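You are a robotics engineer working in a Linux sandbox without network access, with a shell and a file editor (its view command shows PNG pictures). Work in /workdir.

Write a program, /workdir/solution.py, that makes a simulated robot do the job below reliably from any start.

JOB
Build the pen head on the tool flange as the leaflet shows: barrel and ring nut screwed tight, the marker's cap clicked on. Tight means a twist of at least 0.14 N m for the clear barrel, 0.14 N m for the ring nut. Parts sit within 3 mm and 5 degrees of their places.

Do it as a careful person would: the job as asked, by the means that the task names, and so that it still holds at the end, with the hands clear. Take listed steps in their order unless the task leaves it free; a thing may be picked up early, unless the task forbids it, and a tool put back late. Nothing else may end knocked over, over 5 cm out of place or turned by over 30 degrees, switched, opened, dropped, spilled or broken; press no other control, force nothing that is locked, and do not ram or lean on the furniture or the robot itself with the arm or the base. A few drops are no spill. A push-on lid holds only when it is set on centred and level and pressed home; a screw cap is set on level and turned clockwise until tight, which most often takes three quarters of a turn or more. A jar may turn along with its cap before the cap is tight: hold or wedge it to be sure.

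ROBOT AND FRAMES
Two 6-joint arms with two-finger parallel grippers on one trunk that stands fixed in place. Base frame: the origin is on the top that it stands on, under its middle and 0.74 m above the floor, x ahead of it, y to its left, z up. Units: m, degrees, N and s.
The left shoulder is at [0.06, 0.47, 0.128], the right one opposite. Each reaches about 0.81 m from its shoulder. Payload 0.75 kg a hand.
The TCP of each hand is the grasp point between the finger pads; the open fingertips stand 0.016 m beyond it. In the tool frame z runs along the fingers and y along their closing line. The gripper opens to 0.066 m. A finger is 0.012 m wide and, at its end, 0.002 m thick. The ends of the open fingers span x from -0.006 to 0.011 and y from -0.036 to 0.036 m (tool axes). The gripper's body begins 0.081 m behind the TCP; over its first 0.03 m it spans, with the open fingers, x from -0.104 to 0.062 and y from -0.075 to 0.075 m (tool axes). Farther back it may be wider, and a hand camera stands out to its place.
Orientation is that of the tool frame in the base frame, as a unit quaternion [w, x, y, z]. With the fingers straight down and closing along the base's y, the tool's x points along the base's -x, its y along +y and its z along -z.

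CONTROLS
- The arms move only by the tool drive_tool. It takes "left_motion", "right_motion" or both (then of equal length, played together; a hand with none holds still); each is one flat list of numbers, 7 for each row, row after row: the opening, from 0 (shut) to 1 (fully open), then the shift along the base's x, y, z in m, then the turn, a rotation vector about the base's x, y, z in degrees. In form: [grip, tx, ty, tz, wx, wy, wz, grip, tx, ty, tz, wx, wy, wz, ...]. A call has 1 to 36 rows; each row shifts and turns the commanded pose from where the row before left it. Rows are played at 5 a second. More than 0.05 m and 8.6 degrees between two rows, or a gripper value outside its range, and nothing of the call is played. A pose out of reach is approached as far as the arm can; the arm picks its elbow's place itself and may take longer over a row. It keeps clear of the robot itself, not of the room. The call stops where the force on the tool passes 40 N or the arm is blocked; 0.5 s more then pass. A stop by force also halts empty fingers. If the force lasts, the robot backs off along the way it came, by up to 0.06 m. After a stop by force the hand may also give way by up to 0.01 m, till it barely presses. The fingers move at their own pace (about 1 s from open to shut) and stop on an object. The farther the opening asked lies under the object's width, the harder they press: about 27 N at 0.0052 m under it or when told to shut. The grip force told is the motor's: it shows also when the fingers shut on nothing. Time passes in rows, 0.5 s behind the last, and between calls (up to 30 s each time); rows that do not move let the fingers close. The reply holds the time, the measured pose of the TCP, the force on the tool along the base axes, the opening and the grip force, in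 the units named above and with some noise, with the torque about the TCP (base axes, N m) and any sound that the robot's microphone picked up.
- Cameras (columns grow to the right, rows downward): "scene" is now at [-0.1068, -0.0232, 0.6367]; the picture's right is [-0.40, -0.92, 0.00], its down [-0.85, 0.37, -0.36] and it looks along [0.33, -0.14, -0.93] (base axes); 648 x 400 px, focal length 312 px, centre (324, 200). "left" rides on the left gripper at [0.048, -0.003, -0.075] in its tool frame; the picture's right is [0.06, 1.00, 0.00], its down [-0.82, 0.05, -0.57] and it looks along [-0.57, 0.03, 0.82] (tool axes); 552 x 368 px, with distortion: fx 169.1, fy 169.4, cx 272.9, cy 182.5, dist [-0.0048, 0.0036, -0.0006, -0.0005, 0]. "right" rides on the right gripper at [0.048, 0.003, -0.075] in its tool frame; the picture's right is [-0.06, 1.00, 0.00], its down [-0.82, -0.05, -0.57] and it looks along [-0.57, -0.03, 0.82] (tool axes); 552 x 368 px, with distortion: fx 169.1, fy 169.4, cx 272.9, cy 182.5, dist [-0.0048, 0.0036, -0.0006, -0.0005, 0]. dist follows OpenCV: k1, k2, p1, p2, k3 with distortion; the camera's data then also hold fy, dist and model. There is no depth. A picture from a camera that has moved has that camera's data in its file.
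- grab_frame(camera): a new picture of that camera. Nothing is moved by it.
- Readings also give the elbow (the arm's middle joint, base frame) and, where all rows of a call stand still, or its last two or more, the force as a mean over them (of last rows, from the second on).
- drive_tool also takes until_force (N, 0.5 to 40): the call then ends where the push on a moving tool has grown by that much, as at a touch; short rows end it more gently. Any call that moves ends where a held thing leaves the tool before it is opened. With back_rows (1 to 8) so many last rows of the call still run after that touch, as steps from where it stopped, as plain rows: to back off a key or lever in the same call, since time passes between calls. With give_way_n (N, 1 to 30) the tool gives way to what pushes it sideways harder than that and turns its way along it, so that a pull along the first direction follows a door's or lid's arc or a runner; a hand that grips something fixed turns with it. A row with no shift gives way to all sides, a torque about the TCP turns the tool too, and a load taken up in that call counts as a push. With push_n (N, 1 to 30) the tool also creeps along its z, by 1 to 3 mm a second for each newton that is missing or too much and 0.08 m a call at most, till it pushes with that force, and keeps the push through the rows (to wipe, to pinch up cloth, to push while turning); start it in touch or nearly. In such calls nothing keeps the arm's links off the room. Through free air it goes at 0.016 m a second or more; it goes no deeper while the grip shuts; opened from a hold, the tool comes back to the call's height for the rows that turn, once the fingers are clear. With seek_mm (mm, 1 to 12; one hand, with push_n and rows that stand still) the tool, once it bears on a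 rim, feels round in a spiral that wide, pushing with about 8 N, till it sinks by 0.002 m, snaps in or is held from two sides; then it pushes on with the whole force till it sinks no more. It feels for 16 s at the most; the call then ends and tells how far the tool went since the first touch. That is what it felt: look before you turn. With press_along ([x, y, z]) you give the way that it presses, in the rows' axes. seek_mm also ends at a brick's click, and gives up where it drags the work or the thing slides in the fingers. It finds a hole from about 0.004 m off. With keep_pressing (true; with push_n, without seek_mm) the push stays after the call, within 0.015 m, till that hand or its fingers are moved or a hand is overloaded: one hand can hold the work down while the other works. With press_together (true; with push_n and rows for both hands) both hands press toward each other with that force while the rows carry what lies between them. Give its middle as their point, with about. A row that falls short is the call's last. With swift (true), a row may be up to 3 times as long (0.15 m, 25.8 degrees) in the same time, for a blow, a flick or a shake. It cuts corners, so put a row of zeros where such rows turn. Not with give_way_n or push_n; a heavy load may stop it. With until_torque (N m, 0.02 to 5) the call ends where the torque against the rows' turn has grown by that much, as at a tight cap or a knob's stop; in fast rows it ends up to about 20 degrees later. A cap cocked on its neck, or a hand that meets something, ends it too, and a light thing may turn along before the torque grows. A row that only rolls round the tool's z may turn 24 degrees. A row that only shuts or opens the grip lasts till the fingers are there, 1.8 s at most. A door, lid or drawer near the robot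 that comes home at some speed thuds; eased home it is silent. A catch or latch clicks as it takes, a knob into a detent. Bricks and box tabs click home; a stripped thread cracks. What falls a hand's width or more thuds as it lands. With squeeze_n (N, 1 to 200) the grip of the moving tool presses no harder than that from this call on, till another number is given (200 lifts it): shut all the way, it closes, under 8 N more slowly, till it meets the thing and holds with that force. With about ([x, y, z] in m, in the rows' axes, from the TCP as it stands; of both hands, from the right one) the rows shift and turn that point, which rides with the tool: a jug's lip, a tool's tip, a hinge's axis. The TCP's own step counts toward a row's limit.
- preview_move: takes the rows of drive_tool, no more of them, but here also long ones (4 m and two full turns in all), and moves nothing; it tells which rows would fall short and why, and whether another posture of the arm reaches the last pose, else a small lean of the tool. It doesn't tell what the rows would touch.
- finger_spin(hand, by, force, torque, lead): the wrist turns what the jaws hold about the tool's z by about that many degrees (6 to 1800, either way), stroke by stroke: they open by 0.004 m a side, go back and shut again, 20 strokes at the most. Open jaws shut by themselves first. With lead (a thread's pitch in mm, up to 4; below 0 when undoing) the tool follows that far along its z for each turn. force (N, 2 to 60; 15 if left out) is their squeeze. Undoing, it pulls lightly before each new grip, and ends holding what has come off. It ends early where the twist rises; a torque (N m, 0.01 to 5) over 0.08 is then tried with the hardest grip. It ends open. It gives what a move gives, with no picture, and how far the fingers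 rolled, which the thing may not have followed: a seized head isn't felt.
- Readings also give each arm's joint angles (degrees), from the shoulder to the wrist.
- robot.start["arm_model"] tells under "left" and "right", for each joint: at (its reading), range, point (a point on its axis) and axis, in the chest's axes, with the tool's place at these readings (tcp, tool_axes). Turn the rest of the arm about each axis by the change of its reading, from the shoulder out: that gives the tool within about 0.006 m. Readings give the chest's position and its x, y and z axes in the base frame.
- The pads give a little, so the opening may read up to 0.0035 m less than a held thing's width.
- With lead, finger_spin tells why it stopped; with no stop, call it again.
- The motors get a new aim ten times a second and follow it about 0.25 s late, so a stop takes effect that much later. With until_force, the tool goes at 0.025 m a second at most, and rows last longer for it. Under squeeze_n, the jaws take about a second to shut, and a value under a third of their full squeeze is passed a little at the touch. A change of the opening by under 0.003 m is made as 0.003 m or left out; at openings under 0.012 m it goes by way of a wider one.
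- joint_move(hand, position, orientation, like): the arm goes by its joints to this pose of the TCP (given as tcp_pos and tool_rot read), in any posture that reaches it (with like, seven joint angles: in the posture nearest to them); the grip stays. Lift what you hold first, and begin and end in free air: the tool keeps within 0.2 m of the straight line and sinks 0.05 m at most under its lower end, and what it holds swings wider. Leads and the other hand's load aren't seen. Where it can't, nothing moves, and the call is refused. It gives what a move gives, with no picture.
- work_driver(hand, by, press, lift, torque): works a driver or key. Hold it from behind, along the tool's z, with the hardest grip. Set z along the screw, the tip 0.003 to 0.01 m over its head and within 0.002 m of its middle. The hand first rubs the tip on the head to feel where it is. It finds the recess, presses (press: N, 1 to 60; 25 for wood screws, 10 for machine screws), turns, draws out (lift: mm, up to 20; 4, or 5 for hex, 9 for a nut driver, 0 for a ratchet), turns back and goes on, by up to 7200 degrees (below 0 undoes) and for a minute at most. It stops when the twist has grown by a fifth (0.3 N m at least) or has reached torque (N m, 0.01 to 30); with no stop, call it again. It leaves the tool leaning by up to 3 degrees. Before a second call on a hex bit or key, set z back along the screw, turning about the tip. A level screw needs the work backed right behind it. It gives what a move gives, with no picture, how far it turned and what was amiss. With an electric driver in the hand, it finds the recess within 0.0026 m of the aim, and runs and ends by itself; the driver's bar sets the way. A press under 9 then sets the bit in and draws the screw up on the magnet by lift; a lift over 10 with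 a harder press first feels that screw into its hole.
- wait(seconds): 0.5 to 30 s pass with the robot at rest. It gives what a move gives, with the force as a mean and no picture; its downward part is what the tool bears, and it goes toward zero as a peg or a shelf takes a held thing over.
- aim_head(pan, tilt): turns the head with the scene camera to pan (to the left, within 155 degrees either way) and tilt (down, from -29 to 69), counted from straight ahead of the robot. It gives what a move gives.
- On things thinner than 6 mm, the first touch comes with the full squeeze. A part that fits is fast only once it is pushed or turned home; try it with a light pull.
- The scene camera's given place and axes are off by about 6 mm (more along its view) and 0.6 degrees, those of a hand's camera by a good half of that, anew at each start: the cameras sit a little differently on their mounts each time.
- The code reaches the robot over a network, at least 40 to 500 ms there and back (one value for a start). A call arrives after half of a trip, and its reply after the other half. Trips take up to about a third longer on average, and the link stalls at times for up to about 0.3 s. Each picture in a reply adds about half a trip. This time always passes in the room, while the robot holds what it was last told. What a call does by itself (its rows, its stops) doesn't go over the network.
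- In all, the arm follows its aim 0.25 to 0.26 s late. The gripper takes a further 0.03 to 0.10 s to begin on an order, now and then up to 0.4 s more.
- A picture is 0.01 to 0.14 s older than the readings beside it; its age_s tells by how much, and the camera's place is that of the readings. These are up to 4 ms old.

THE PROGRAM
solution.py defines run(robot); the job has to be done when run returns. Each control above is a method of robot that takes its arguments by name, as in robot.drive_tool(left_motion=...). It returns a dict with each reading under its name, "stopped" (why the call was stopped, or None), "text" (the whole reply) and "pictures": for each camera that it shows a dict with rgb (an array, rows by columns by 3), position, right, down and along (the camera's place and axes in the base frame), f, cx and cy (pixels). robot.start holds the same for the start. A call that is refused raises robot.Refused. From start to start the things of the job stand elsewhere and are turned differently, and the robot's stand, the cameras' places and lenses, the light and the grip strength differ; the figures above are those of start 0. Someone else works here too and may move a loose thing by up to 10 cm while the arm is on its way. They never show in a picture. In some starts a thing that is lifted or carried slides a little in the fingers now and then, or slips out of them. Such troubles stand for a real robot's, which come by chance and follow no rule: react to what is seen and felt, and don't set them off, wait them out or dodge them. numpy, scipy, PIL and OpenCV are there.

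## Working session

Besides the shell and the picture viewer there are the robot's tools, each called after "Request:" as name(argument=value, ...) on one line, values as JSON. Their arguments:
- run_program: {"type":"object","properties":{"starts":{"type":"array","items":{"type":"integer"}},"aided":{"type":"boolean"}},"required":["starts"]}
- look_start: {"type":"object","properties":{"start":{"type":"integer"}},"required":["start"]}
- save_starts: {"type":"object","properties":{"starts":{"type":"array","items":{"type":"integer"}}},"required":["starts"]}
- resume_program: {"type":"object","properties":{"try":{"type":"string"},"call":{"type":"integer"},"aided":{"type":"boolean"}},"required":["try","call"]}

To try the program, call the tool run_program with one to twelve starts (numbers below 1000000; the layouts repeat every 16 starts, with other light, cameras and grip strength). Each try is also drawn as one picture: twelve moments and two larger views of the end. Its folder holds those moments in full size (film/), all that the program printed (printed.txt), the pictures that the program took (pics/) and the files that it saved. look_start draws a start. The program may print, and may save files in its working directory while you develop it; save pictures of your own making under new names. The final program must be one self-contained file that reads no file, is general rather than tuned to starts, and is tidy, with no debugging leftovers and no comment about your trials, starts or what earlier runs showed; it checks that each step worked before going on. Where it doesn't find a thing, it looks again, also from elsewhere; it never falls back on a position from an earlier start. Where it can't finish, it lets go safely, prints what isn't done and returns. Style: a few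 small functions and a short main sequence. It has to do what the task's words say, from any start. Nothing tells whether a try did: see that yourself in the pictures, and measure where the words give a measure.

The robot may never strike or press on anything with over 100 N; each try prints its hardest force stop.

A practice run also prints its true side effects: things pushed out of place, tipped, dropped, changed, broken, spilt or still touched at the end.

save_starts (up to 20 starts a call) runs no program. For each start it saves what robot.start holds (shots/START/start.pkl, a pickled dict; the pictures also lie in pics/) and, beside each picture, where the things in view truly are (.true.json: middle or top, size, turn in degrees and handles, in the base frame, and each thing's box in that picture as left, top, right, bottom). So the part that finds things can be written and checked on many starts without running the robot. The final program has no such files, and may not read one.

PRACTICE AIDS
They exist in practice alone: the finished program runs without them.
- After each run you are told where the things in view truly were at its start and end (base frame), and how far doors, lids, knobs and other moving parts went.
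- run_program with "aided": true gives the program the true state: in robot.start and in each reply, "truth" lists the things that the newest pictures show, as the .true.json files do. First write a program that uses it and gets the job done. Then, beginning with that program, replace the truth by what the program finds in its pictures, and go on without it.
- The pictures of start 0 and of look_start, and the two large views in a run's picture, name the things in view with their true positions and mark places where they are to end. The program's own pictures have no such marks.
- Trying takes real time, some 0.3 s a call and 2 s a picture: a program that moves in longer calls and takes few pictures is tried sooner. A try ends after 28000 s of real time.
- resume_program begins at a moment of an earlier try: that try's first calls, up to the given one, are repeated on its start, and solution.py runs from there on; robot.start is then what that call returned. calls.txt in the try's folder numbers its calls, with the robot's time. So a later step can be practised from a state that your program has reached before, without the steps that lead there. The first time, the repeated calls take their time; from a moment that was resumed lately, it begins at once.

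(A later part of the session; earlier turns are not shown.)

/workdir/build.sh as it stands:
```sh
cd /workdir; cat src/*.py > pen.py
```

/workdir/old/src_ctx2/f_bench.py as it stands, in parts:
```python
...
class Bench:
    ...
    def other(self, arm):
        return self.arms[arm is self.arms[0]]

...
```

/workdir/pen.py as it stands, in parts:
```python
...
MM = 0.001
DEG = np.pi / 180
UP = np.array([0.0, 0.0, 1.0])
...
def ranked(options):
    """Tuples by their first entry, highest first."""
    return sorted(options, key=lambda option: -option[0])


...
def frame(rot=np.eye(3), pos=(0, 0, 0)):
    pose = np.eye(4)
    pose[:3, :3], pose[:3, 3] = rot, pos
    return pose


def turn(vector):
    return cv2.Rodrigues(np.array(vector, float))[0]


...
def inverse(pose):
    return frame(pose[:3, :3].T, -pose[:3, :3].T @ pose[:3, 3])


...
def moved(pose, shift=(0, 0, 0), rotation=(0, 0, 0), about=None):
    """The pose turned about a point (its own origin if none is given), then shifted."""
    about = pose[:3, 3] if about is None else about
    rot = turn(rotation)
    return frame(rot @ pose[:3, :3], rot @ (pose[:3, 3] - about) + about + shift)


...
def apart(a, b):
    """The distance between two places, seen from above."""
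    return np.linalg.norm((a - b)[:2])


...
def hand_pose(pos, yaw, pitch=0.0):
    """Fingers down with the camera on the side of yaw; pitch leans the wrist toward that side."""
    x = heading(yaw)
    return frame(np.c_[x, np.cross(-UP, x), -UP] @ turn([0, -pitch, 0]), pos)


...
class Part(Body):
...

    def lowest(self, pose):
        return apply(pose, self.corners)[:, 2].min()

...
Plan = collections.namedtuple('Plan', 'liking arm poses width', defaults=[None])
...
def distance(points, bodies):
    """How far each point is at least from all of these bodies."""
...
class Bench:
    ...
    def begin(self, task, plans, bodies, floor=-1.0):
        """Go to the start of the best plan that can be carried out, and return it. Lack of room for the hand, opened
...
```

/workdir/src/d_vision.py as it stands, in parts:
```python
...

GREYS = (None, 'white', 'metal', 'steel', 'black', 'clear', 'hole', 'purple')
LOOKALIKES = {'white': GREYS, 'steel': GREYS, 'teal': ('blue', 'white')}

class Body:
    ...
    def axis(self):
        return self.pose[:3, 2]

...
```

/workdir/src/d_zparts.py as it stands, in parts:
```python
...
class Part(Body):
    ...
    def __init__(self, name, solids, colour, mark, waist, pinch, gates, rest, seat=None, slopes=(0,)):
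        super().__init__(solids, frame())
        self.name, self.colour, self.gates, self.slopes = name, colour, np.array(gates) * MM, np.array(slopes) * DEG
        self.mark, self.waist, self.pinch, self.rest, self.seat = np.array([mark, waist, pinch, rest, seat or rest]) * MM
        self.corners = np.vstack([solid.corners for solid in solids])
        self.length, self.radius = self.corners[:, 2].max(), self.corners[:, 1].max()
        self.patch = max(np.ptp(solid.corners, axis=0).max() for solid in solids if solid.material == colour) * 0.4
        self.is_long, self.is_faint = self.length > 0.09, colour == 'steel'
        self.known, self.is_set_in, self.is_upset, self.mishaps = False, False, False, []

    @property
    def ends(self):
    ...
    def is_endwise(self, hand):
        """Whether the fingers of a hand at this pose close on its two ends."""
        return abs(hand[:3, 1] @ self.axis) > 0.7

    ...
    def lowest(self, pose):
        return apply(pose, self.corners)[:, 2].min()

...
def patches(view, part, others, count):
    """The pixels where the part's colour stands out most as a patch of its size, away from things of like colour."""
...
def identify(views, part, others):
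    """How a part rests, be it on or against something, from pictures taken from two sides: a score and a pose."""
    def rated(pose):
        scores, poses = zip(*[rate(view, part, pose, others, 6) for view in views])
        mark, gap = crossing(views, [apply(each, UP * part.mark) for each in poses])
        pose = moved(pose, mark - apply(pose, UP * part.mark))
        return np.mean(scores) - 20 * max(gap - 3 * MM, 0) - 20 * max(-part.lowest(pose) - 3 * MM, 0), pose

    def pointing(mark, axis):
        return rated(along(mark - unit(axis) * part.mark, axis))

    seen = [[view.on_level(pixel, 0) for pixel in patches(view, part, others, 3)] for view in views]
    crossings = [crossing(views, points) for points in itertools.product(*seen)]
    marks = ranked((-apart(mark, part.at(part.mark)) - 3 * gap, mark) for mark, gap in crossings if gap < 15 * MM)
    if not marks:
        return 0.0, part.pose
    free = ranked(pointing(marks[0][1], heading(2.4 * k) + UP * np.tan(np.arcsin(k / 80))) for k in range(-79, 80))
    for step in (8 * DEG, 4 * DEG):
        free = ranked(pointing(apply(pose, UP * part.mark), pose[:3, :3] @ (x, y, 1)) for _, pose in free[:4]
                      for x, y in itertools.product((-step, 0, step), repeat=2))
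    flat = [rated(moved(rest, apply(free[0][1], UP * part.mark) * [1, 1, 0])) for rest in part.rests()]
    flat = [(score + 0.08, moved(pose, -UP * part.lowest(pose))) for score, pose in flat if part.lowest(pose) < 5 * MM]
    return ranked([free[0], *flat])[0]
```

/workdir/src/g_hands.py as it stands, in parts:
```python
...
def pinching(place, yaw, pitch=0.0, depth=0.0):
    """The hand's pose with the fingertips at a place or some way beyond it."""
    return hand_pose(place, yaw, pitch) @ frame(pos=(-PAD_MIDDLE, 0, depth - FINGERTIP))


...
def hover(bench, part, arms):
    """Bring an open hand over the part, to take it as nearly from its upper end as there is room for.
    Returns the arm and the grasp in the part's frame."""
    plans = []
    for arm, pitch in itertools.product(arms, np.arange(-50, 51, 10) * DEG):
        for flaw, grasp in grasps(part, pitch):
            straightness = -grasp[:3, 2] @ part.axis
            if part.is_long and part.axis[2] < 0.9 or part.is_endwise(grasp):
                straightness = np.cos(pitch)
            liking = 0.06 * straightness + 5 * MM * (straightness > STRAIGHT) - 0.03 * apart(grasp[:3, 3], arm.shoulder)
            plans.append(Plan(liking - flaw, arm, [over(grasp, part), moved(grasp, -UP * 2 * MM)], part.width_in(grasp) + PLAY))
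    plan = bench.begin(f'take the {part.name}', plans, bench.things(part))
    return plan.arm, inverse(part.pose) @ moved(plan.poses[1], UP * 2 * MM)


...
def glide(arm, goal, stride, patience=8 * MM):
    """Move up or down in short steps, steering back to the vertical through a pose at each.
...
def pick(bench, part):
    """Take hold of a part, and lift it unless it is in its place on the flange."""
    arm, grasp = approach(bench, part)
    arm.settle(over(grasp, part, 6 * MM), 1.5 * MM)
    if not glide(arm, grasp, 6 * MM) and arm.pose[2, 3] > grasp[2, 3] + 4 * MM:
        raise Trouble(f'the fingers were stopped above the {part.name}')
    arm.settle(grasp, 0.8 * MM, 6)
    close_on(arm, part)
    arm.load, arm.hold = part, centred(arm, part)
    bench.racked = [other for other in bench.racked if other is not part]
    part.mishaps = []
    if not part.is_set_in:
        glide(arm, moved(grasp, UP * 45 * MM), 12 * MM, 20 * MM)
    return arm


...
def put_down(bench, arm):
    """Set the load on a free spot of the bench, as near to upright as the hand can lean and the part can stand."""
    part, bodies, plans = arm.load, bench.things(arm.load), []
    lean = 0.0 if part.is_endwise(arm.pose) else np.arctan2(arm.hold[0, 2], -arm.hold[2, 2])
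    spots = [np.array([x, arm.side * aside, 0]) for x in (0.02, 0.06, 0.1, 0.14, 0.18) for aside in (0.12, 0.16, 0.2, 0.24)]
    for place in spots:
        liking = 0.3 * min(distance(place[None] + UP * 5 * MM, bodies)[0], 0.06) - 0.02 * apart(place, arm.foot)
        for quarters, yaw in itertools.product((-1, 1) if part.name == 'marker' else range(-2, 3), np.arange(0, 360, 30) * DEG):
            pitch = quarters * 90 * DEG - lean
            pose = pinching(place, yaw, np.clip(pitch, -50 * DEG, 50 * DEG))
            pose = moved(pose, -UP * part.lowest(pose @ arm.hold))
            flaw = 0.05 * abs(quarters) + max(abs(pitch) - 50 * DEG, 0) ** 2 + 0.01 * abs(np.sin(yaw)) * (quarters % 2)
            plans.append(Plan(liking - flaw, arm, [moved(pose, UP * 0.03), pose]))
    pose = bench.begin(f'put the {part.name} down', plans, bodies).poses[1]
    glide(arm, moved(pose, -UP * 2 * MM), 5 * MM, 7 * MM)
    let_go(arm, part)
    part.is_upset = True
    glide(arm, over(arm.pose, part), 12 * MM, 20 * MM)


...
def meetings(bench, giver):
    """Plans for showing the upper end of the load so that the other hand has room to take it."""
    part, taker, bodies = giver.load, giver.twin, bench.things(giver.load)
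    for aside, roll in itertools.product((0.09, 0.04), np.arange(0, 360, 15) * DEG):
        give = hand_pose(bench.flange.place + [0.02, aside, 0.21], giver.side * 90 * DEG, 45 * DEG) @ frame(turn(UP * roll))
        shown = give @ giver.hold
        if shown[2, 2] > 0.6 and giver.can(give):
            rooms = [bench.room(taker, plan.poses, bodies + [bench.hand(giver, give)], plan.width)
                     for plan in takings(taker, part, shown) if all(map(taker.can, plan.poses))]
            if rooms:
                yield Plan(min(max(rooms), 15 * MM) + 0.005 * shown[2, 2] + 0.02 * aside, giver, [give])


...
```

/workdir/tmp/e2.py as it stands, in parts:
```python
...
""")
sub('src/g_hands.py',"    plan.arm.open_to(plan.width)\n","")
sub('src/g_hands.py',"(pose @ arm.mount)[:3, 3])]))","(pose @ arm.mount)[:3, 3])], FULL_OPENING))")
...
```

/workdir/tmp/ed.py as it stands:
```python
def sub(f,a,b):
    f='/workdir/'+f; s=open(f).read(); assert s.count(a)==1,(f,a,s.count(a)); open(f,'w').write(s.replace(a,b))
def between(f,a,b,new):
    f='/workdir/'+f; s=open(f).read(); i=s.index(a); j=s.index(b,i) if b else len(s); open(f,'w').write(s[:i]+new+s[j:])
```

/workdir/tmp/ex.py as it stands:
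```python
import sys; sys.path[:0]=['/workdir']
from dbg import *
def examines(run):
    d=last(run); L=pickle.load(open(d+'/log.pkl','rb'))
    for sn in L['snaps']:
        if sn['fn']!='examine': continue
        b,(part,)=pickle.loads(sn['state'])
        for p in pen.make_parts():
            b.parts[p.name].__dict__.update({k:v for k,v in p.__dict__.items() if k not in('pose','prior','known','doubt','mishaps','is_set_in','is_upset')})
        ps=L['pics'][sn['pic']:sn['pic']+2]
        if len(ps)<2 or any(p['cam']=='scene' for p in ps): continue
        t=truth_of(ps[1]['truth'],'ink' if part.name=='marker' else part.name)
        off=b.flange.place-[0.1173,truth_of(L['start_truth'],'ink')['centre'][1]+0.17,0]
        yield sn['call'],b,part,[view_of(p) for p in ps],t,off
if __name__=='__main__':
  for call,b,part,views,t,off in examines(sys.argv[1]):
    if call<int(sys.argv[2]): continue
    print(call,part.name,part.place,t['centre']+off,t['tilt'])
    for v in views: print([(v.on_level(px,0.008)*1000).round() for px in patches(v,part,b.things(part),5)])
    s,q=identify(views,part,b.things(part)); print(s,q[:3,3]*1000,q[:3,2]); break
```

```bash
cd /workdir && cat src/h_build.py; cat dbg.py; cat tmp/solution_dev.py; cat tmp/solution_nom.py
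```

```text
# ---------------------------------------------------------------- watching the work

def watch(bench, helper, place, poses):
    """Bring a hand's camera to the side of a place, clear of the other hand at these poses."""
    plans = []
    for bearing, away, above in itertools.product((90, 75, 105, 60, 120), (0.09, 0.11, 0.13, 0.15), (0.03, 0.06, 0.09)):
        side = heading(helper.side * bearing * DEG)
        pose = hand_pose(place + side * away + UP * above, helper.side * bearing * DEG, 35 * DEG)
        plans.append(Plan(-(away + 0.2 * abs(above - 0.06) + 0.02 * abs(side[0])) / 3, helper, [pose], FULL_OPENING))
    bodies = bench.things(helper.twin.load) + [bench.hand(helper.twin, pose) for pose in poses]
    bench.begin('watch', plans, bodies, floor=0.04)


def measure(bench, part, span):
    """Look with both hands at a part that is over the flange, within a span in mm of where it is thought to be.
    Returns the views."""
    views = [arm.look() for arm in bench.arms]
    for view in views:
        view.believe(view.pose, 0.7, 0.4)
    others = bench.things(part, bench.flange) + [bench.hand(arm) for arm in bench.arms]
    fit(views, [bench.flange], [part, *others], reaches=(3, 2))
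    slide(views, part, [bench.flange, *others], (span, span, span), 1)
    fit(views, [part.believe(part.pose, 2), bench.flange], others, reaches=(3, 2, 1.5, 1.5))
    straight, support = part.pose, part.support
    fit(views, [part.believe(part.pose, 2, (5, 5, 0)), bench.flange], others, reaches=(4, 3, 2, 1.5, 1.5))
    if angle(part.axis, straight[:3, 2]) * part.length < 2 * MM or part.support < support + 0.05:
        part.pose, part.support = straight, support
    arm = bench.holder(part)
    if arm:
        arm.hold = inverse(arm.pose) @ part.pose
        if -arm.hold[2, 2] < STRAIGHT:
            raise Trouble(f'the {part.name} sits askew in the fingers')
    return views


def is_on_flange(bench, part):
    """Look for a part around its place on the flange; if it is there, it gets the pose that it has."""
    part.pose = frame(pos=bench.flange.at(part.seat + 2 * MM))
    views = measure(bench, part, 6)
    others = bench.things(part) + [bench.hand(arm) for arm in bench.arms]
    return part.support + max(rate(view, part, part.pose, others, 1)[0] for view in views) > 1.1


def has_stayed(bench, part):
    """Whether a part that was last over the flange is on it. The spring is too faint to tell; the fingers will."""
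    part.pose, part.known = frame(pos=bench.flange.at(part.rest)), True
    if not part.is_faint:
        for arm in bench.arms:
            watch(bench, arm, part.at(part.length), [arm.twin.pose])
        part.known = is_on_flange(bench, part)
    bench.park(*bench.arms)
    return part.known


def locate(bench, part):
    """Find a part: on the flange if it was last there, else on the bench with the head, else with the hands."""
    part.is_set_in = False
    if bench.is_over_flange(part) and has_stayed(bench, part):
        is_seated = apart(part.place, bench.flange.place) < 3 * MM and part.place[2] < part.rest + 3 * MM
        part.is_set_in = is_seated and not part.is_faint
        return
    bench.take_stock()
    if not part.known:
        bench.search(part)
    if part not in bench.racked and (part.is_upset or part.axis[2] < 0.9 and not part.is_long):
        examine(bench, part)
    part.is_upset = False


def fetch(bench, part):
    """The arm that holds the part from its upper end. A part that is held otherwise is handed over, or put down and
    taken anew; so is a short one that has given trouble."""
    for _ in range(5):
        arm = bench.holder(part)
        if arm is None:
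            locate(bench, part)
            arm = pick(bench, part)
        if -arm.hold[2, 2] > STRAIGHT and (part.is_long or part.is_set_in or not part.is_upset):
            return arm
        if part.is_long and abs(arm.hold[2, 2]) < 0.4 and inverse(arm.hold)[2, 3] < part.pinch - 0.02:
            return hand_over(bench, arm)
        put_down(bench, arm)
    raise Trouble(f'the {part.name} does not get upright')


# ---------------------------------------------------------------- setting parts in

def line_up(bench, arm, place):
    """Hold the load's lower end at a place, by eye if the part shows well."""
    for _ in range(3):
        arm.settle(arm.putting(place), 0.6 * MM, 8)
        if not arm.load.is_faint:
            measure(bench, arm.load, 3)
        if apart(arm.foot, place) < 0.9 * MM:
            break


def pass_gate(bench, arm, gate, below):
    """Lower the load from just over a gate down to a height; where it catches, feel around for the way in."""
    for _ in range(4):
        glide(arm, arm.putting(gate + UP * 5 * MM), 8 * MM)
        line_up(bench, arm, gate + UP * 4 * MM)
        glide(arm, arm.putting(np.r_[gate[:2], below - 4 * MM]), 4 * MM, 7 * MM)
        if arm.foot[2] > below + 3.5 * MM:
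            arm.drive(np.zeros((3, 6)), push_n=4, seek_mm=4, press_along=[0, 0, -1])
            if arm.foot[2] < below + 3.5 * MM:
                arm.settle(arm.putting(np.r_[gate[:2], arm.foot[2] + MM]), 1.5 * MM, 4)
        if arm.foot[2] < below + 4.5 * MM and apart(arm.foot, gate) < 5 * MM:
            return
    raise Trouble(f'the {arm.load.name} does not go in')


def check_plunger(bench, view):
    """Before the barrel hides it, make sure that the plunger still stands on the spring."""
    plunger = bench.parts['plunger']
    if rate(view, plunger, plunger.pose, bench.things(plunger), 2)[0] < 0.5:
        bench.built.remove(plunger)
        raise Trouble('the plunger has left its place')


def set_in(bench, arm):
    """Carry the load over the flange and lower it until it rests in its place."""
    part, gates, plans = arm.load, [bench.flange.at(height) for height in arm.load.gates], []
    if part.name == 'bush':
        gates[0] = bench.built[-1].at(bench.built[-1].length)
    places = gates[0] + UP * 15 * MM, bench.flange.at(part.seat)
    for rank, yaw in enumerate((150, 180, 135, 210, 30, 0)):
        swivel = UP * (arm.side * yaw * DEG - np.arctan2(arm.pose[1, 0], arm.pose[0, 0]))
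        plans.append(Plan(-0.01 * rank, arm, [moved(arm.putting(place), rotation=swivel, about=place) for place in places]))
    poses = bench.begin(f'set the {part.name} in', plans, bench.things(part, bench.flange, *bench.built)).poses
    if not part.is_faint:
        watch(bench, arm.twin, places[0], poses)
        measure(bench, part, 6)
    if part.name == 'barrel':
        check_plunger(bench, arm.twin.look())
    for gate in gates:
        pass_gate(bench, arm, gate, part.rest if gate is gates[-1] else gate[2] - 10 * MM)
    part.is_set_in = True


def rise(bench, arm, part):
    """Lift the open hand off a part that has been set in."""
    top = max(body.at(body.length)[2] for body in [part, *bench.built])
    glide(arm, raised(arm.pose, top + FINGERTIP + 15 * MM), 15 * MM, 25 * MM)


# ---------------------------------------------------------------- fastening

STROKE = 165 * DEG
TIGHT = 0.14
THREAD_PITCH = 1.5 * MM


def twist(arm, part, angle, **options):
    """Turn the hand clockwise about the part's axis; returns how far it turned."""
    start, count = arm.roll(arm.q), int(abs(angle) / (40 * DEG)) + 1
    turns = np.arange(1, count + 1) * angle / count
    arm.move(*[moved(arm.pose, rotation=-UP * turned, about=part.place) for turned in turns], **options)
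    return arm.roll(arm.q) - start


def regrip(arm, part):
    """Take hold of a part on its thread with the wrist wound back, and so lightly that the thread cannot strip."""
    let_go(arm, part)
    grasp = moved(part.pose @ end_grasp(part, (275 - 25 * arm.side) * DEG), -UP * 5 * MM)
    twist(arm, part, arm.roll(arm.posture(grasp)) - arm.roll(arm.q))
    arm.settle(grasp, 1.2 * MM, 6)
    close_on(arm, part, 0.8 / part.waist)


def tighten(arm, part, friction):
    """Turn on in small steps to the thread's stop; returns the highest twist that the part bore."""
    most = 0.0
    for _ in range(8):
        twist(arm, part, 4 * DEG)
        most = max(most, arm.torque - friction)
        if most > 2.2 * TIGHT:
            break
    return most


def screw(bench, arm, part):
    bench.park(arm.twin)
    let_go(arm, part)
    turned, frictions = 0.0, [0.1]
    for _ in range(12):
        part.pose = frame(pos=bench.flange.at(max(part.rest - THREAD_PITCH * turned / (2 * np.pi), part.seat)))
        regrip(arm, part)
        turned += twist(arm, part, STROKE, until_torque=0.12)
        if not arm.reply['stopped']:
            frictions.append(arm.torque)
        elif tighten(arm, part, np.median(frictions)) > 1.2 * TIGHT:
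            return
    raise Trouble(f'the {part.name} does not get tight')


def push_until_snap(arm):
    """Push down in short steps until the snap is heard or the hand has given way; returns whether it was."""
    start = arm.pose
    for _ in range(10):
        if 'snap' in arm.heard or arm.pose[2, 3] < start[2, 3] - 6 * MM or arm.reply[arm.name + '_force'][2] > 30:
            break
        gap = pose_gap(start, arm.pose)
        arm.nudge(np.r_[gap[:2], -3 * MM, gap[3:]])
    arm.drive([np.r_[UP * 6 * MM, 0, 0, 0]])
    return 'snap' in arm.heard


def click(bench, arm, part):
    """Press the cap home while holding it; if the fingers slide first, press on its top with their tips."""
    if push_until_snap(arm):
        return
    let_go(arm, part)
    part.pose = frame(pos=bench.flange.at(part.rest))
    rise(bench, arm, part)
    arm.open_to(0)
    touch = pinching(part.at(part.length), arm.side * 150 * DEG)
    arm.settle(moved(touch, UP * 6 * MM), 0.6 * MM)
    glide(arm, moved(touch, -UP * 4 * MM), 4 * MM, 7 * MM)
    pressed = push_until_snap(arm)
    rise(bench, arm, part)
    if not pressed:
        raise Trouble('the cap does not click on')


# ---------------------------------------------------------------- the job

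def inspect(bench, arm, part):
    """Make sure by eye that a part which has been let go sits in its place."""
    watch(bench, arm.twin, part.at(part.length), [arm.pose])
    if not is_on_flange(bench, part):
        raise Trouble(f'the {part.name} is not on the flange')
    error = part.place - bench.flange.at(part.seat)
    if part.name == 'plunger' and error[2] < -5 * MM:
        bench.built.pop().pose = frame()
        bench.park(arm.twin, arm)
        part.is_set_in = False
        pick(bench, part)
        raise Trouble('the spring is not under the plunger')
    if np.linalg.norm(error[:2]) > 3 * MM or not -4 * MM < error[2] < 2 * MM:
        raise Trouble(f'the {part.name} does not sit right')


def add(bench, part):
    """One step of the leaflet."""
    for arm in bench.arms:
        if arm.load not in (None, part):
            put_down(bench, arm)
    arm = fetch(bench, part)
    if not part.is_set_in:
        arm.heard = ''
        set_in(bench, arm)
    if part.name in ('barrel', 'nut'):
        screw(bench, arm, part)
    if part.name == 'cap':
        click(bench, arm, part)
    let_go(arm, part)
    rise(bench, arm, part)
    if not part.is_faint:
        inspect(bench, arm, part)
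    bench.built.append(part)
    bench.park(arm.twin, arm)


def back_off(bench):
    """Draw the hands back from whatever they were at, a watching one first, and park the empty ones."""
    for arm in sorted(bench.arms, key=lambda arm: (arm.load is not None, -arm.pose[2, 2])):
        if arm.load and arm.load.is_set_in:
            let_go(arm, arm.load)
        if not arm.load:
            arm.open_to(max(arm.width + PLAY, 0.04))
        if arm.load or arm.pose[2, 2] < -0.95:
            glide(arm, raised(arm.pose, 0.25), 15 * MM, 25 * MM)
        else:
            arm.move(arm.pose @ frame(pos=-0.04 * UP), stride=15 * MM)
        if not arm.load:
            bench.park(arm)


def missing(bench):
    return [part for part in bench.parts.values() if part not in bench.built]


def build(bench, setbacks=30):
    """Add the parts in their order; after a setback, draw back and go on from how things then stand."""
    for setback in range(setbacks):
        try:
            if setback:
                back_off(bench)
            while missing(bench):
                add(bench, missing(bench)[0])
            return
        except (Trouble, bench.robot.Refused) as trouble:
            print(f'Setback: {trouble}.')
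            for part in missing(bench)[:1]:
                bench.note_mishap(part)


def clear_hands(bench):
    back_off(bench)
    for arm in bench.arms:
        if arm.load:
            put_down(bench, arm)
    bench.park(*bench.arms)


def run(robot):
    bench = Bench(robot)
    try:
        bench.survey()
        build(bench)
        clear_hands(bench)
    except (Trouble, robot.Refused) as trouble:
        print(f'Stopped: {trouble}.')
    names = [part.name for part in missing(bench)]
    print('Not fitted: ' + ', '.join(names) if names else 'The pen head is built.')
import sys; sys.path[:0]=['/workdir','/workdir/tmp']
import pen, pickle, numpy as np, cv2, glob
from pen import *
from mont import mont
np.set_printoptions(suppress=True,linewidth=200,precision=2)
def last(pat='*'): return sorted(glob.glob('/workdir/runs/'+pat))[-1]
def draw(v,pts=(),box=None,size=450,text=''):
    pts=[p for p in pts if len(p)]
    if box is None:
        allp=np.vstack(pts); lo,hi=allp.min(0),allp.max(0); c=(lo+hi)/2; h=(hi-lo).max()/2*1.15+6
    else: c=np.array(box[:2]); h=box[2]
    s=size/(2*h); M=np.array([[s,0,size/2-c[0]*s],[0,s,size/2-c[1]*s]])
    im=cv2.warpAffine(np.ascontiguousarray(np.clip(v.image,0,255).astype(np.uint8)[:,:,::-1]),M,(size,size),flags=cv2.INTER_CUBIC)
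    cols=[(0,0,255),(0,255,0),(255,255,0),(255,0,255),(0,255,255),(255,0,0)]
    for k,p in enumerate(pts):
        for q in (p-c)*s+size/2:
            if np.all(np.abs(q)<1e4): cv2.circle(im,(int(q[0]*8),int(q[1]*8)),8,cols[k%len(cols)],-1,cv2.LINE_AA,3)
    cv2.putText(im,text,(3,14),0,0.45,(0,255,255),1)
    return im
def show(v,bodies,others=(),**k):
    return draw(v,[v.project(o.world) for o in outlines([v],bodies,[*bodies,*others])],**k)
class Rec:
    """records every picture with the state of the arms"""
    def __init__(s,robot): s.robot=robot; s.start=robot.start; s.Refused=robot.Refused; s.pics=[]; s.calls=[]; s.truth=robot.start.get('truth'); s.arms=[]; s.tag=''
    def __getattr__(s,n):
        f=getattr(s.robot,n)
        def g(**k):
            r=f(**k); s.calls.append((n,{a:b for a,b in k.items()},{a:b for a,b in r.items() if a not in('pictures',)},s.tag))
            if r.get('truth'): s.truth=r['truth']
            if n=='grab_frame': s.pics.append(dict(call=len(s.calls),cam=k['camera'],pic=r['pictures'][k['camera']],truth=r.get('truth'),tag=s.tag,arms={a.name:dict(pose=a.pose,mount=a.mount,width=a.width,q=a.q) for a in s.arms}))
            return r
        return g
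    def save(s,**extra): pickle.dump(dict(pics=s.pics,calls=s.calls,start=s.start,**extra),open('log.pkl','wb'))
class FakeArm:
    def __init__(s,d): s.__dict__.update(d)
def view_of(p):
    if p['cam']=='scene': return View(p['pic'],camera_pose(p['pic']))
    a=FakeArm(p['arms'][p['cam']]); return View(p['pic'],a.pose@a.mount,a)
def truth_of(t,name):
    t=t['things'] if isinstance(t,dict) else t
    for x in t or []:
        if name in x['name']: return x

import os, time, traceback, copy
class Dev:
    """hooks pen's functions to log what they do"""
    def __init__(s,robot,overlays=True):
        s.rec=Rec(robot); s.f=open('out.txt','w'); s.n=0; s.base=0; s.depth=[]; os.makedirs('ov',exist_ok=True); s.bench=None; s.fits=[]
        fit0=pen.fit
        def fit(views,bodies,others=(),**k):
            named=[b for b in bodies if hasattr(b,'name')]
            if named: before=([ (v.pose,v.prior,v.doubt) for v in views],[(getattr(b,'name',None),b.pose,b.prior,b.doubt) for b in bodies])
            seen=fit0(views,bodies,others,**k)
            if named and overlays:
                s.n+=1; ims=[]
                for v in views:
                    c=np.vstack([v.project(apply(b.pose,b.corners)) for b in named]); c=np.clip(c,0,[552,368]); lo,hi=c.min(0),c.max(0)
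                    O=[o for o in seen if o.view is v]; px=[v.project(o.world) for o in O]; ok=[o.trust*(np.abs(o.misses())<0.8)>0.5 for o in O]
                    good=np.vstack([p[k] for p,k in zip(px,ok)]+[np.zeros((0,2))]); bad=np.vstack([p[~k] for p,k in zip(px,ok)]+[np.full((1,2),-999.)])
                    im=draw(v,[bad,good],box=(*(lo+hi)/2,(hi-lo).max()*0.6+10),size=300)[::-1,::-1].copy()
                    cv2.putText(im,f'{s.n} {s.depth[-1] if s.depth else ""} {named[0].name}',(3,14),0,0.45,(0,255,255),1); ims.append(im)
                cv2.imwrite(f'ov/{s.n:03d}.png',np.hstack(ims))
                s.log(f'  fit{s.n}',*[f'{b.name} s{b.support:.2f} {s.rel(b)}{s.true(b)}' for b in named],*[f'flange s{b.support:.2f}' for b in bodies if b not in named])
                if 0: s.fits.append(dict(n=s.n,pics=list(range(len(s.rec.pics)-len(views),len(s.rec.pics))),before=before,after=[b.pose for b in bodies],views=[v.pose for v in views],others=[(b.solids if not hasattr(b,'name') else b.name,b.pose) for b in others],step=s.depth[-1:] ))
            return seen
        pen.fit=fit
    def rel(s,b):
        o=s.bench.flange.place
        return f'{((b.place-o)*1000).round(1)} ax{(np.degrees(b.axis[:2])).round(1)}'
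    def true(s,b):
        t=truth_of(s.rec.truth,'ink' if b.name=='marker' else b.name)
        if not t: return ''
        m=truth_of(s.start_truth,'ink'); o=np.array([0.1173,m['centre'][1]+0.17,0])
        return f' T{((np.array(t["centre"])-o-b.axis*b.length/2)*1000).round(1)} t{t["tilt"]}'
    def log(s,*a): print(f'[{s.base+len(s.rec.calls)}]',*a,file=s.f,flush=True)
    def trace(s,*names):
        for n in names:
            owner=pen
            if '.' in n: c,n=n.split('.'); owner=getattr(pen,c)
            def wrap(f,n):
                def g(*a,**k):
                    s.depth.append(n); s.rec.tag=n; s.log(n,*[getattr(x,'name','') for x in a])
                    try: return f(*a,**k)
                    except pen.Trouble as e: s.log('  TROUBLE in',n,':',e); raise
                    finally: s.depth.pop()
                return g
            setattr(owner,n,wrap(getattr(owner,n),n))
    def new(s):
        s.start_truth=s.rec.start.get('truth'); s.bench=Bench(s.rec); s.rec.arms=s.bench.arms; return s.bench
    def mark(s,name):
        open(f'ck_{name}.pkl','wb').write(freeze(s.bench,s.base+len(s.rec.calls),s.start_truth)); s.log('MARK',name)
    def attach(s,b):
        b.robot=s.rec; s.bench=b; s.rec.arms=b.arms
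        for a in b.arms: a.robot=s.rec
    def resume(s,run,name):
        if isinstance(name,int):
            L=pickle.load(open(last(run)+'/log.pkl','rb')); sn=next(x for x in L['snaps'] if x['call']==name); b=pickle.loads(sn['state'])[0]; s.base=name; s.start_truth=L['start_truth']
        else: b,(s.base,s.start_truth)=pickle.load(open(f'{last(run)}/ck_{name}.pkl','rb'))
        s.attach(b)
        for a in b.arms: a.__dict__.setdefault('mishaps',[])
        for p in pen.make_parts():
            q=b.parts[p.name]; q.__dict__.update({k:v for k,v in p.__dict__.items() if k not in('pose','prior','known','doubt','mishaps','is_set_in','is_upset')}); [q.__dict__.setdefault(k,v) for k,v in dict(is_set_in=False,is_upset=False,mishaps=[]).items()]
        return b
    def run(s,go):
        try: go(s)
        except Exception: s.log(traceback.format_exc())
        finally: s.rec.save(fits=s.fits)
    def shot(s,*cams):
        for c in cams: s.rec.grab_frame(camera=c)
        s.log('truth',*[f"{t['name'].split()[-1]}{t['centre']}t{t['tilt']}y{t['yaw']}" for t in s.rec.truth if 'leaf' not in t['name']])
def heard(r):
    return str(r.get('heard',''))+' '+str(r['stopped'] or '')
def freeze(b,*args):
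    rob=b.robot; reps=[a.reply for a in b.arms]; b.robot=None
    for a in b.arms: a.robot=None; a.reply={k:v for k,v in a.reply.items() if k not in('pictures','text','truth','arm_model')}
    try: return pickle.dumps((b,args))
    finally:
        b.robot=rob
        for a,r in zip(b.arms,reps): a.robot=rob; a.reply=r
def full(robot,resume=None,then=None,drops=()):
    """runs pen.run with logging"""
    d=Dev(robot); d.snaps=[]; t0=time.time()
    d.trace(*[n for n in 'pick hand_over set_in pass_gate screw click rise back_off locate Bench.search Bench.survey put_down inspect'.split() if '.' in n or hasattr(pen,n)])
    def snap(n):
        f=getattr(pen,n)
        def g(b,*a,**k):
            rec=dict(fn=n,state=freeze(b,*a),kw=k,pic=len(d.rec.pics),call=d.base+len(d.rec.calls),fit=d.n+1); d.snaps.append(rec); d.depth.append(n)
            try: return f(b,*a,**k)
            finally: d.depth.pop()
        setattr(pen,n,g)
    for n in('measure','refine','measure_offered','examine'): snap(n)
    def after(owner,n,msg):
        f=getattr(owner,n)
        def g(*a,**k):
            c=len(d.rec.calls); r=f(*a,**k); m=msg(r,len(d.rec.calls)-c,*a)
            if m: d.log('   ',n,m)
            return r
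        setattr(owner,n,g)
    def gap(a,g): return (pose_gap(g,a.pose)[:3]*1000).round(1)
    after(pen,'glide',lambda r,c,a,g,*x:f'{r} n{c} gap{gap(a,g)} f{a.reply[a.name+"_force"]}'+(f' foot {(a.pose@a.hold)[2,3]*1000:.1f}' if a.load else ''))
    after(pen.Arm,'settle',lambda r,c,a,g,*x:f'{r} n{c} gap{gap(a,g)} {np.degrees(np.linalg.norm(pose_gap(g,a.pose)[3:])):.1f}')
    after(pen,'twist',lambda r,c,a,p,ang:f'{ang/DEG:.0f} got {r/DEG:.1f} m{a.torque} w{a.width} {"STOP" if a.reply["stopped"] else ""}' if ang>0 else '')
    after(pen,'close_on',lambda r,c,a,p,*x:f'{a.name} w{a.width} F{a.reply[a.name+"_gripper_force"]}')
    after(pen,'tighten',lambda r,c,*a:f'{r:.2f}')
    after(pen,'push_until_snap',lambda r,c,*a:f'{r} n{c}')
    after(pen,'is_on_flange',lambda r,c,*a:f'{r}')
    def hp(p): return f'{(p[:3,3]*1000).round()} yaw{np.degrees(np.arctan2(-p[0,1],p[1,1]))+180:.0f} pitch{np.degrees(np.arcsin(p[2,0]))*-1:.0f}'
    after(pen.Bench,'begin',lambda r,c,b,t,*a:f'{t}: {r.arm.name} n{c} {hp(r.poses[-1])}')
    drive0=pen.Arm.drive
    pending=list(drops); rng=np.random.default_rng(int(os.getcwd().split('start')[-1].split('_')[0])+int(os.path.basename(os.getcwd())[:3])*1000)
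    def drive(a,steps,**k):
        if a.load and a.load.name in pending and len(steps)>=5 and not k and np.abs(np.array(steps)[:,:3]).max()>0.01 and rng.random()<0.55:
            pending.remove(a.load.name); n=int(rng.integers(1,len(steps)-1)); drive0(a,steps[:n]); d.log('    DROP',a.load.name,hp(a.pose))
            a.grip=min(1,(a.width+0.02)/0.066); a.robot.drive_tool(**a.motion(np.zeros((2,6)))); a.grip=0
            return drive0(a,np.zeros((6,6)))
        r=drive0(a,steps,**k)
        if 'seek_mm' in k: d.log('    SEEK',d.rel(Body([],a.pose@a.hold)),r['stopped'] and r['stopped'][30:70])
        elif 'out of reach' in r['text']: d.log('    STALL',a.name,hp(a.pose))
        return r
    pen.Arm.drive=drive
    after(pen,'sight_flange',lambda r,c,v,f,s:'' if r else f'FAILED {f.support:.2f}')
    after(pen.Arm,'drive',lambda r,c,a,*x:f'{a.name} EVENT {heard(r)}' if heard(r).strip() and 'torque grew' not in heard(r) else '')
    after(pen.Bench,'find',lambda r,c,b,v,p:f'{p.name} {d.rel(p)}{d.true(p)}' if r else f'{p.name} NOT FOUND')
    after(pen,'examine',lambda r,c,b,p:f'{p.name} n{c} {d.rel(p)} z{p.axis[2]:.2f}{d.true(p)}')
    after(pen,'identify',lambda r,c,*a:f'{r[0]:.2f}')
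    add0=pen.add
    def add(b,p):
        d.mark('pre_'+p.name+('' if not os.path.exists(f'ck_pre_{p.name}.pkl') else f'_{d.base+len(d.rec.calls)}')); return add0(b,p)
    pen.add=add
    pen.print=lambda *a:(d.log('PRINT',*a),'Setback' in a[0] or print(*a))
    B=pen.Bench.__init__
    def init(s,r): B(s,r); d.bench=s; d.rec.arms=s.arms; d.start_truth=d.rec.start.get('truth')
    pen.Bench.__init__=init
    try:
        if resume:
            b=d.resume(*resume)
            if then: then(d,b)
            else:
                pen.build(b); pen.clear_hands(b)
        elif then: b=pen.Bench(d.rec); b.survey(); then(d,b)
        else: pen.run(d.rec)
        d.log('END',f'real {time.time()-t0:.0f}s cpu {time.process_time():.0f}s')
    except Exception: d.log('CRASH',traceback.format_exc())
    finally: d.rec.save(snaps=d.snaps,start_truth=d.start_truth)
import sys; sys.path[:0]=['/workdir','/workdir/tmp']
import dbg
def run(robot): dbg.full(robot, drops='spring plunger barrel marker bush nut cap'.split())
import sys; sys.path[:0]=['/workdir','/workdir/tmp']
import dbg
def run(robot): dbg.full(robot)
```

```bash
cd /workdir && cp -r src old/src_ctx6 && cat tmp/ed.py tmp/ev.py tmp/mkset.py tmp/sum.py tmp/ds.py && ls runs | tail -30
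```

```text
def sub(f,a,b):
    f='/workdir/'+f; s=open(f).read(); assert s.count(a)==1,(f,a,s.count(a)); open(f,'w').write(s.replace(a,b))
def between(f,a,b,new):
    f='/workdir/'+f; s=open(f).read(); i=s.index(a); j=s.index(b,i) if b else len(s); open(f,'w').write(s[:i]+new+s[j:])
import sys,os; os.environ['OMP_NUM_THREADS']=os.environ['OPENBLAS_NUM_THREADS']='1'; sys.path[:0]=['/workdir','/workdir/tmp']
from dbg import *
from multiprocessing import Pool
S=pickle.load(open('/workdir/tmp/idset.pkl','rb'))
def case(i):
    s=S[i]; P={p.name:p for p in make_parts()}; part=P[s['name']]; part.pose=s['prior']
    for v in s['views']: v.image=v.image.astype(np.float32)
    return s,part,[Body(P[n].solids if n else so,q) for n,so,q in s['others']]
def one(i):
    cv2.setNumThreads(0); s,part,others=case(i); t0=time.process_time(); sc,q=identify(s['views'],part,others)
    e=np.linalg.norm(apply(q,UP*part.length/2)-s['c'])*1000; tilt=np.degrees(np.arccos(np.clip(q[2,2],-1,1)))
    dt=abs(tilt-s['tilt']); dt=min(dt,abs(180-tilt-s['tilt'])) if part.is_faint else dt
    return i,sc,e,tilt,dt,time.process_time()-t0
if __name__=='__main__':
    I=[i for i,s in enumerate(S) if not sys.argv[1:] or s['name'] in sys.argv[1:] or str(i) in sys.argv[1:]]
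    R=Pool(2).map(one,I,1); bad=0
    for i,sc,e,tilt,dt,cpu in R:
        s=S[i]
        if sc<0.4 or e>8 or dt>15: bad+=1; print(i,s['run'],s['call'],s['name'],(s['c']*1000).round(),f"t{s['tilt']} -> s{sc:.2f} e{e:.0f} t{tilt:.0f}")
    print(bad,'bad of',len(R),'cpu',np.mean([r[-1] for r in R]).round(1))
import sys; sys.path[:0]=['/workdir','/workdir/tmp']
from ex import *
S=[]
for d in sorted(sum([glob.glob('runs/'+g) for g in sys.argv[1:]],[])):
    if not os.path.exists(d+'/log.pkl'): continue
    seen=[]
    for call,b,part,views,t,off in examines(d[5:]):
        if not t: continue
        c=np.array(t['centre'])+off
        if apart(c,part.at(part.length/2))>0.07: continue
        key=(part.name,round(t['tilt']/10),*np.round(c[:2]/0.03),*np.round(views[0].place[:2]/0.05))
        if key in seen: continue
        seen.append(key)
        for v in views: v.arm=None; v.image=v.image.astype(np.float16)
        S.append(dict(run=d[5:],call=call,name=part.name,prior=part.pose,others=[(getattr(o,'name',None),None if hasattr(o,'name') else o.solids,o.pose) for o in b.things(part)],views=views,c=c,tilt=t['tilt'],yaw=t['yaw']))
pickle.dump(S,open('tmp/idset.pkl','wb')); print(len(S))
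import sys,glob,re,pickle
# sum.py RUNGLOB : one-line verdicts and notable events
for d in sorted(glob.glob('/workdir/runs/'+sys.argv[1]),key=lambda d:(d.split('_start')[0],int(d.split('start')[1]))):
    T=open(d+'/out.txt').read().split('\n')
    ev=[re.sub(r'\s+',' ',l)[:110] for l in T if re.search(r'PRINT|CRASH|Error|DROP|FAILED|EVENT(?!.*snap)(?!.*left the tool)(?! thud)|put_down |search',l) and 'TROUBLE' not in l and 'it sank' not in l and 'is built' not in l]
    part=''; seeks=[]
    for l in T:
        m=re.search(r'MARK pre_([a-z]+)',l); part=m[1] if m else part
        if 'SEEK' in l: seeks.append(part[:3])
    print(d.split('/')[-1],'BUILT' if any('is built' in l for l in T) else 'NOT BUILT',T[-2][:40],'seeks',*seeks,'tight',*[l.split()[-1] for l in T if ' tighten ' in l])
    for e in ev[:int(sys.argv[2]) if sys.argv[2:] else 8]: print('     ',e)
import sys,glob,re,pickle,itertools; sys.path.insert(0,'/workdir')
import pen,dbg
# ds.py RUNGLOB : per drop, where it landed and what followed
short=lambda s:re.sub(r'the (spring|plunger|barrel|marker|bush|nut|cap) ?|the ','',s.replace('Setback: ','').rstrip('.'))[:26]
for d in sorted(glob.glob('/workdir/runs/'+sys.argv[1]),key=lambda d:(d.split('_start')[0],int(d.split('start')[1]))):
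    T=open(d+'/out.txt').read().split('\n'); L=pickle.load(open(d+'/log.pkl','rb')); base=int(T[0][1:].split(']')[0]) if 'survey' not in T[0] else 0
    print(d.split('/')[-1],'BUILT' if any('is built' in l for l in T) else 'FAILED',T[-2][:30],*[l[:90] for l in T if 'Error' in l or 'passed its limit' in l])
    ev=[]; cur=None
    def flush():
        if ev or cur: print('   ',cur or '',' '.join(f'{k}'+(f'x{n}' if n>1 else '')+';' for k,n in [(k,len(list(g))) for k,g in itertools.groupby(ev)][:int(sys.argv[2]) if sys.argv[2:] else 9]))
        ev.clear()
    for l in T:
        m=re.match(r'\[(\d+)\]',l)
        if not m: continue
        c=int(m[1]); s=re.search(r'Setback: the (\w+) slipped',l)
        if s:
            flush(); ts=[dbg.truth_of(x[2].get('truth'),'ink' if s[1]=='marker' else s[1]) for x in L['calls'][c-base:c-base+14]]; t=next((t for t in ts[::-1] if t),None)
            cur=f"@{c} {s[1]} "+(f"{[round(x*1000) for x in t['centre']]} t{t['tilt']}:" if t else '?:')
        elif 'Setback' in l: ev.append(short(l.split('PRINT ')[1]))
        elif re.search(r'\] (put_down|search|hand_over)',l): ev.append(l.split()[1][:3].upper())
    flush()
033_start2
034_start0
035_start4
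036_start2
037_start0
038_start4
039_start100
039_start101
039_start102
039_start103
039_start104
039_start105
039_start107
039_start108
039_start112
039_start114
039_start42
039_start74
040_start200
040_start201
040_start202
040_start203
040_start204
040_start205
040_start206
040_start207
040_start208
040_start209
040_start210
040_start211
```

```bash
cd /workdir && cat > tmp/e1.py <<'EOF'
import sys; sys.path.insert(0,'/workdir/tmp')
from ed import *
# hand-over
sub('src/g_hands.py','''    for aside, roll in itertools.product((0.09, 0.04), np.arange(0, 360, 15) * DEG):
        give = hand_pose(bench.flange.place + [0.02, aside, 0.21], giver.side * 90 * DEG, 45 * DEG) @ frame(turn(UP * roll))
''','''    for aside, pitch, roll in itertools.product((0.09, 0.04), np.radians([30, 45, 60]), np.arange(0, 360, 15) * DEG):
        give = hand_pose(bench.flange.place + [0.02, aside, 0.21], giver.side * 90 * DEG, pitch) @ frame(turn(UP * roll))
''')
sub('src/g_hands.py','''                yield Plan(min(max(rooms), 15 * MM) + 0.005 * shown[2, 2] + 0.02 * aside, giver, [give])
''','''                liking = min(max(rooms), 15 * MM) + 0.005 * shown[2, 2] + 0.02 * aside - 0.02 * abs(pitch - 45 * DEG)
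                yield Plan(liking, giver, [give])
''')
sub('src/g_hands.py','''            if part.is_long and part.axis[2] < 0.9 or part.is_endwise(grasp):
                straightness = np.cos(pitch)
''','''            if part.is_endwise(grasp):
                straightness = np.cos(pitch)
            elif part.is_long and part.axis[2] < 0.9:
                straightness = np.sqrt(max(1 - straightness ** 2, 0))
''')
sub('src/h_build.py','''        if part.is_long and abs(arm.hold[2, 2]) < 0.4 and inverse(arm.hold)[2, 3] < part.pinch - 0.02:
''','''        is_crosswise = abs(arm.hold[2, 2]) < 0.4 and inverse(arm.hold)[2, 3] < part.pinch - 0.02
        if part.is_long and is_crosswise and not part.is_upset:
''')
sub('src/h_build.py','''taken anew; so is a short one that has given trouble."""''','''taken anew; so is one that has given trouble."""''')
# identify
sub('src/d_zparts.py','''        return np.mean(scores) - 20 * max(gap - 3 * MM, 0) - 20 * max(-part.lowest(pose) - 3 * MM, 0), pose
''','''        astray = max(gap - 3 * MM, 0) + max(-part.lowest(pose) - 3 * MM, 0)
        return np.mean(scores) - 20 * astray - 0.15 * (pose[:3, 2] @ part.laid < -0.5), pose
''')
sub('src/d_zparts.py','patches(view, part, others, 3)]','patches(view, part, others, 8)]')
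sub('src/d_zparts.py','''        return 0.0, part.pose
    free''','''        return rated(part.pose)
    free''')
sub('src/d_zparts.py','return ranked([free[0], *flat])[0]','return ranked([free[0], rated(part.pose), *flat])[0]')
sub('src/d_zparts.py','''        self.known, self.is_set_in, self.is_upset, self.mishaps = False, False, False, []
''','''        self.known, self.is_set_in, self.is_upset, self.mishaps = False, False, False, []
        self.laid = np.zeros(3)  # the way that it pointed when it was last laid down
''')
sub('src/g_hands.py','''    part.mishaps = []
    if not part.is_set_in:''','''    part.mishaps, part.laid = [], np.zeros(3)
    if not part.is_set_in:''')
sub('src/g_hands.py','''    part.is_upset = True
    glide(arm, over''','''    part.is_upset, part.laid = True, part.axis * [1, 1, 0]
    glide(arm, over''')
between('src/g_hands.py','''    for place in spots:''','''    pose = bench.begin(f'put the''','''    stances = list(itertools.product((-1, 1) if part.name == 'marker' else range(-2, 3), np.arange(0, 360, 30) * DEG))
    for place, limit in itertools.product(spots, (50 * DEG, 38 * DEG)):
        liking = 0.3 * min(distance(place[None] + UP * 5 * MM, bodies)[0], 0.06) - 0.02 * apart(place, arm.foot)
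        for quarters, yaw in stances:
            pitch = quarters * 90 * DEG - lean
            pose = pinching(place, yaw, np.clip(pitch, -limit, limit))
            pose = moved(pose, -UP * part.lowest(pose @ arm.hold))
            flaw = 0.05 * quarters ** 2 + max(abs(pitch) - limit, 0) ** 2 + 0.01 * abs(np.sin(yaw)) * (quarters % 2)
            plans.append(Plan(liking - flaw, arm, [moved(pose, UP * 0.03), pose]))
''')
sub('src/d_vision.py',"""GREYS = (None, 'white', 'metal', 'steel', 'black', 'clear', 'hole', 'purple')
LOOKALIKES = {'white': GREYS, 'steel': GREYS, 'teal': ('blue', 'white')}""","""PALE = (None, 'white', 'metal', 'steel', 'clear', 'hole', 'purple')
LOOKALIKES = {'white': PALE, 'steel': (*PALE, 'black'), 'teal': ('blue', 'white')}""")
EOF
python3 tmp/e1.py && sh build.sh && python3 -c "import pen" && time timeout 560 python3 tmp/ev.py
```

```text
12 030_start4 117 spring [ 121. -145.    8.] t90 -> s0.35 e8 t90
15 030_start4 1009 bush [  67. -274.    8.] t0 -> s0.29 e65 t109
25 030_start5 1088 cap [  63. -161.   23.] t0 -> s0.69 e2 t173
35 030_start7 907 nut [  68. -349.   22.] t59 -> s0.54 e9 t90
65 040_start200 585 marker [126.  26. 142.] t13 -> s0.68 e54 t166
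66 040_start200 632 marker [129.  17. 142.] t13 -> s-0.60 e142 t90
67 040_start200 789 marker [129.  17. 142.] t13 -> s-0.60 e146 t90
68 040_start200 857 marker [129.  17. 142.] t13 -> s0.66 e55 t167
69 040_start200 978 marker [129.  17. 142.] t13 -> s-0.46 e144 t90
70 040_start200 1103 marker [128.  15. 142.] t13 -> s-0.60 e146 t90
71 040_start200 1299 marker [128.  14. 142.] t13 -> s0.49 e54 t171
72 040_start200 1613 marker [112.  14. 142.] t13 -> s0.24 e47 t172
99 040_start202 498 marker [ 147. -134.   30.] t105 -> s0.97 e51 t95
100 040_start202 593 marker [ 147. -134.   30.] t105 -> s0.83 e50 t84
101 040_start202 663 marker [ 149. -134.   30.] t105 -> s0.73 e48 t84
113 040_start204 729 bush [  23. -202.    8.] t180 -> s1.25 e1 t0
125 040_start208 888 bush [ 143. -221.   42.] t0 -> s0.18 e109 t143
126 040_start208 1181 bush [ 143. -221.   42.] t0 -> s0.45 e126 t163
146 040_start211 530 marker [ 143. -117.   28.] t103 -> s-0.04 e28 t90
19 bad of 148 cpu 4.2
real	5m19.261s
user	10m29.120s
sys	0m1.307s
```

```bash
cd /workdir && python3 tmp/ds.py '040_start204' 14; cat tmp/evs.py; python3 tmp/evs.py 113 125 126 15
```

```text
040_start204 FAILED [4413] END real 3856s cpu 1245
    @103 plunger [153, 96, 11] t90: PUT; HAN;
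    @419 marker [190, -142, 7] t90: HAN;
    @567 bush [26, -176, 8] t180: PUTx3; fingers missed ; PUTx5; does not get upright; PUT; fingers missed ; PUTx2; fingers missed ; PUT; fingers missed ; PUTx4; fingers missed x2; PUT; fingers missed ;
import sys; sys.path[:0]=['/workdir','/workdir/tmp']
from ev import *
def pic(i):
    s,part,others=case(i); sc,q=identify(s['views'],part,others); ims=[]
    for v in s['views']:
        B=Body(part.solids,q); o=Outline(v,B,[B],through=()); c=v.project(s['c'])
        ims.append(draw(v,[v.project(o.world)[::4],patches(v,part,others,3)],box=(*c,40+part.length*500),size=250,text=f'{i} {sc:.2f}'))
    return ims
if __name__=='__main__': mont(sum(Pool(2).map(pic,map(int,sys.argv[1:])),[]),'tmp/m.png',6)
```

View /workdir/tmp/m.png

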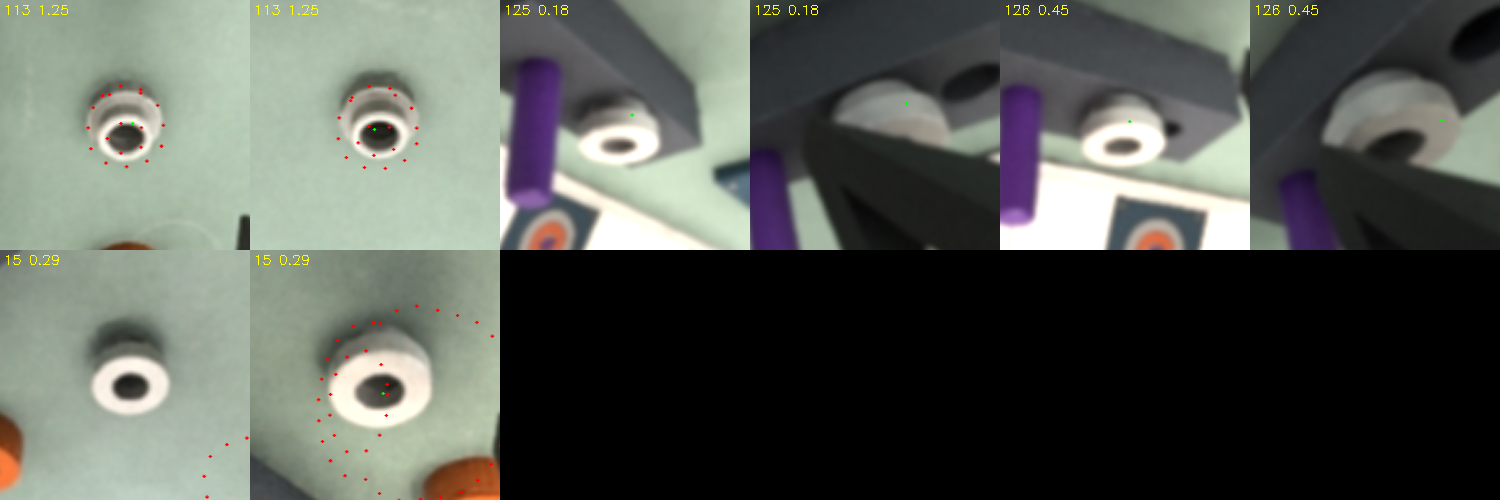

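```bash
cd /workdir && cat > tmp/e2.py <<'EOF'
import sys; sys.path.insert(0,'/workdir/tmp')
from ed import *
sub('src/d_zparts.py','''        return np.mean(scores) - 20 * astray - 0.15 * (pose[:3, 2] @ part.laid < -0.5), pose
''','''        return np.mean(scores) - 20 * astray - 0.15 * part.objections(pose), pose
''')
sub('src/d_zparts.py','''    def lowest(self, pose):''','''    def objections(self, pose):
        """How much speaks against its resting so: it was laid down the other way round, or picking it up so has failed."""
        tried = [apart(pose[:3, 3], other[:3, 3]) < 0.025 and pose[:3, 2] @ other[:3, 2] > 0.9 for other in self.mishaps]
        return sum(tried) + (pose[:3, 2] @ self.laid < -0.5)

    def lowest(self, pose):''')
EOF
python3 tmp/e2.py && sh build.sh && cp pen.py solution.py && python3 -c "import solution"
```

```text
(no output)
```

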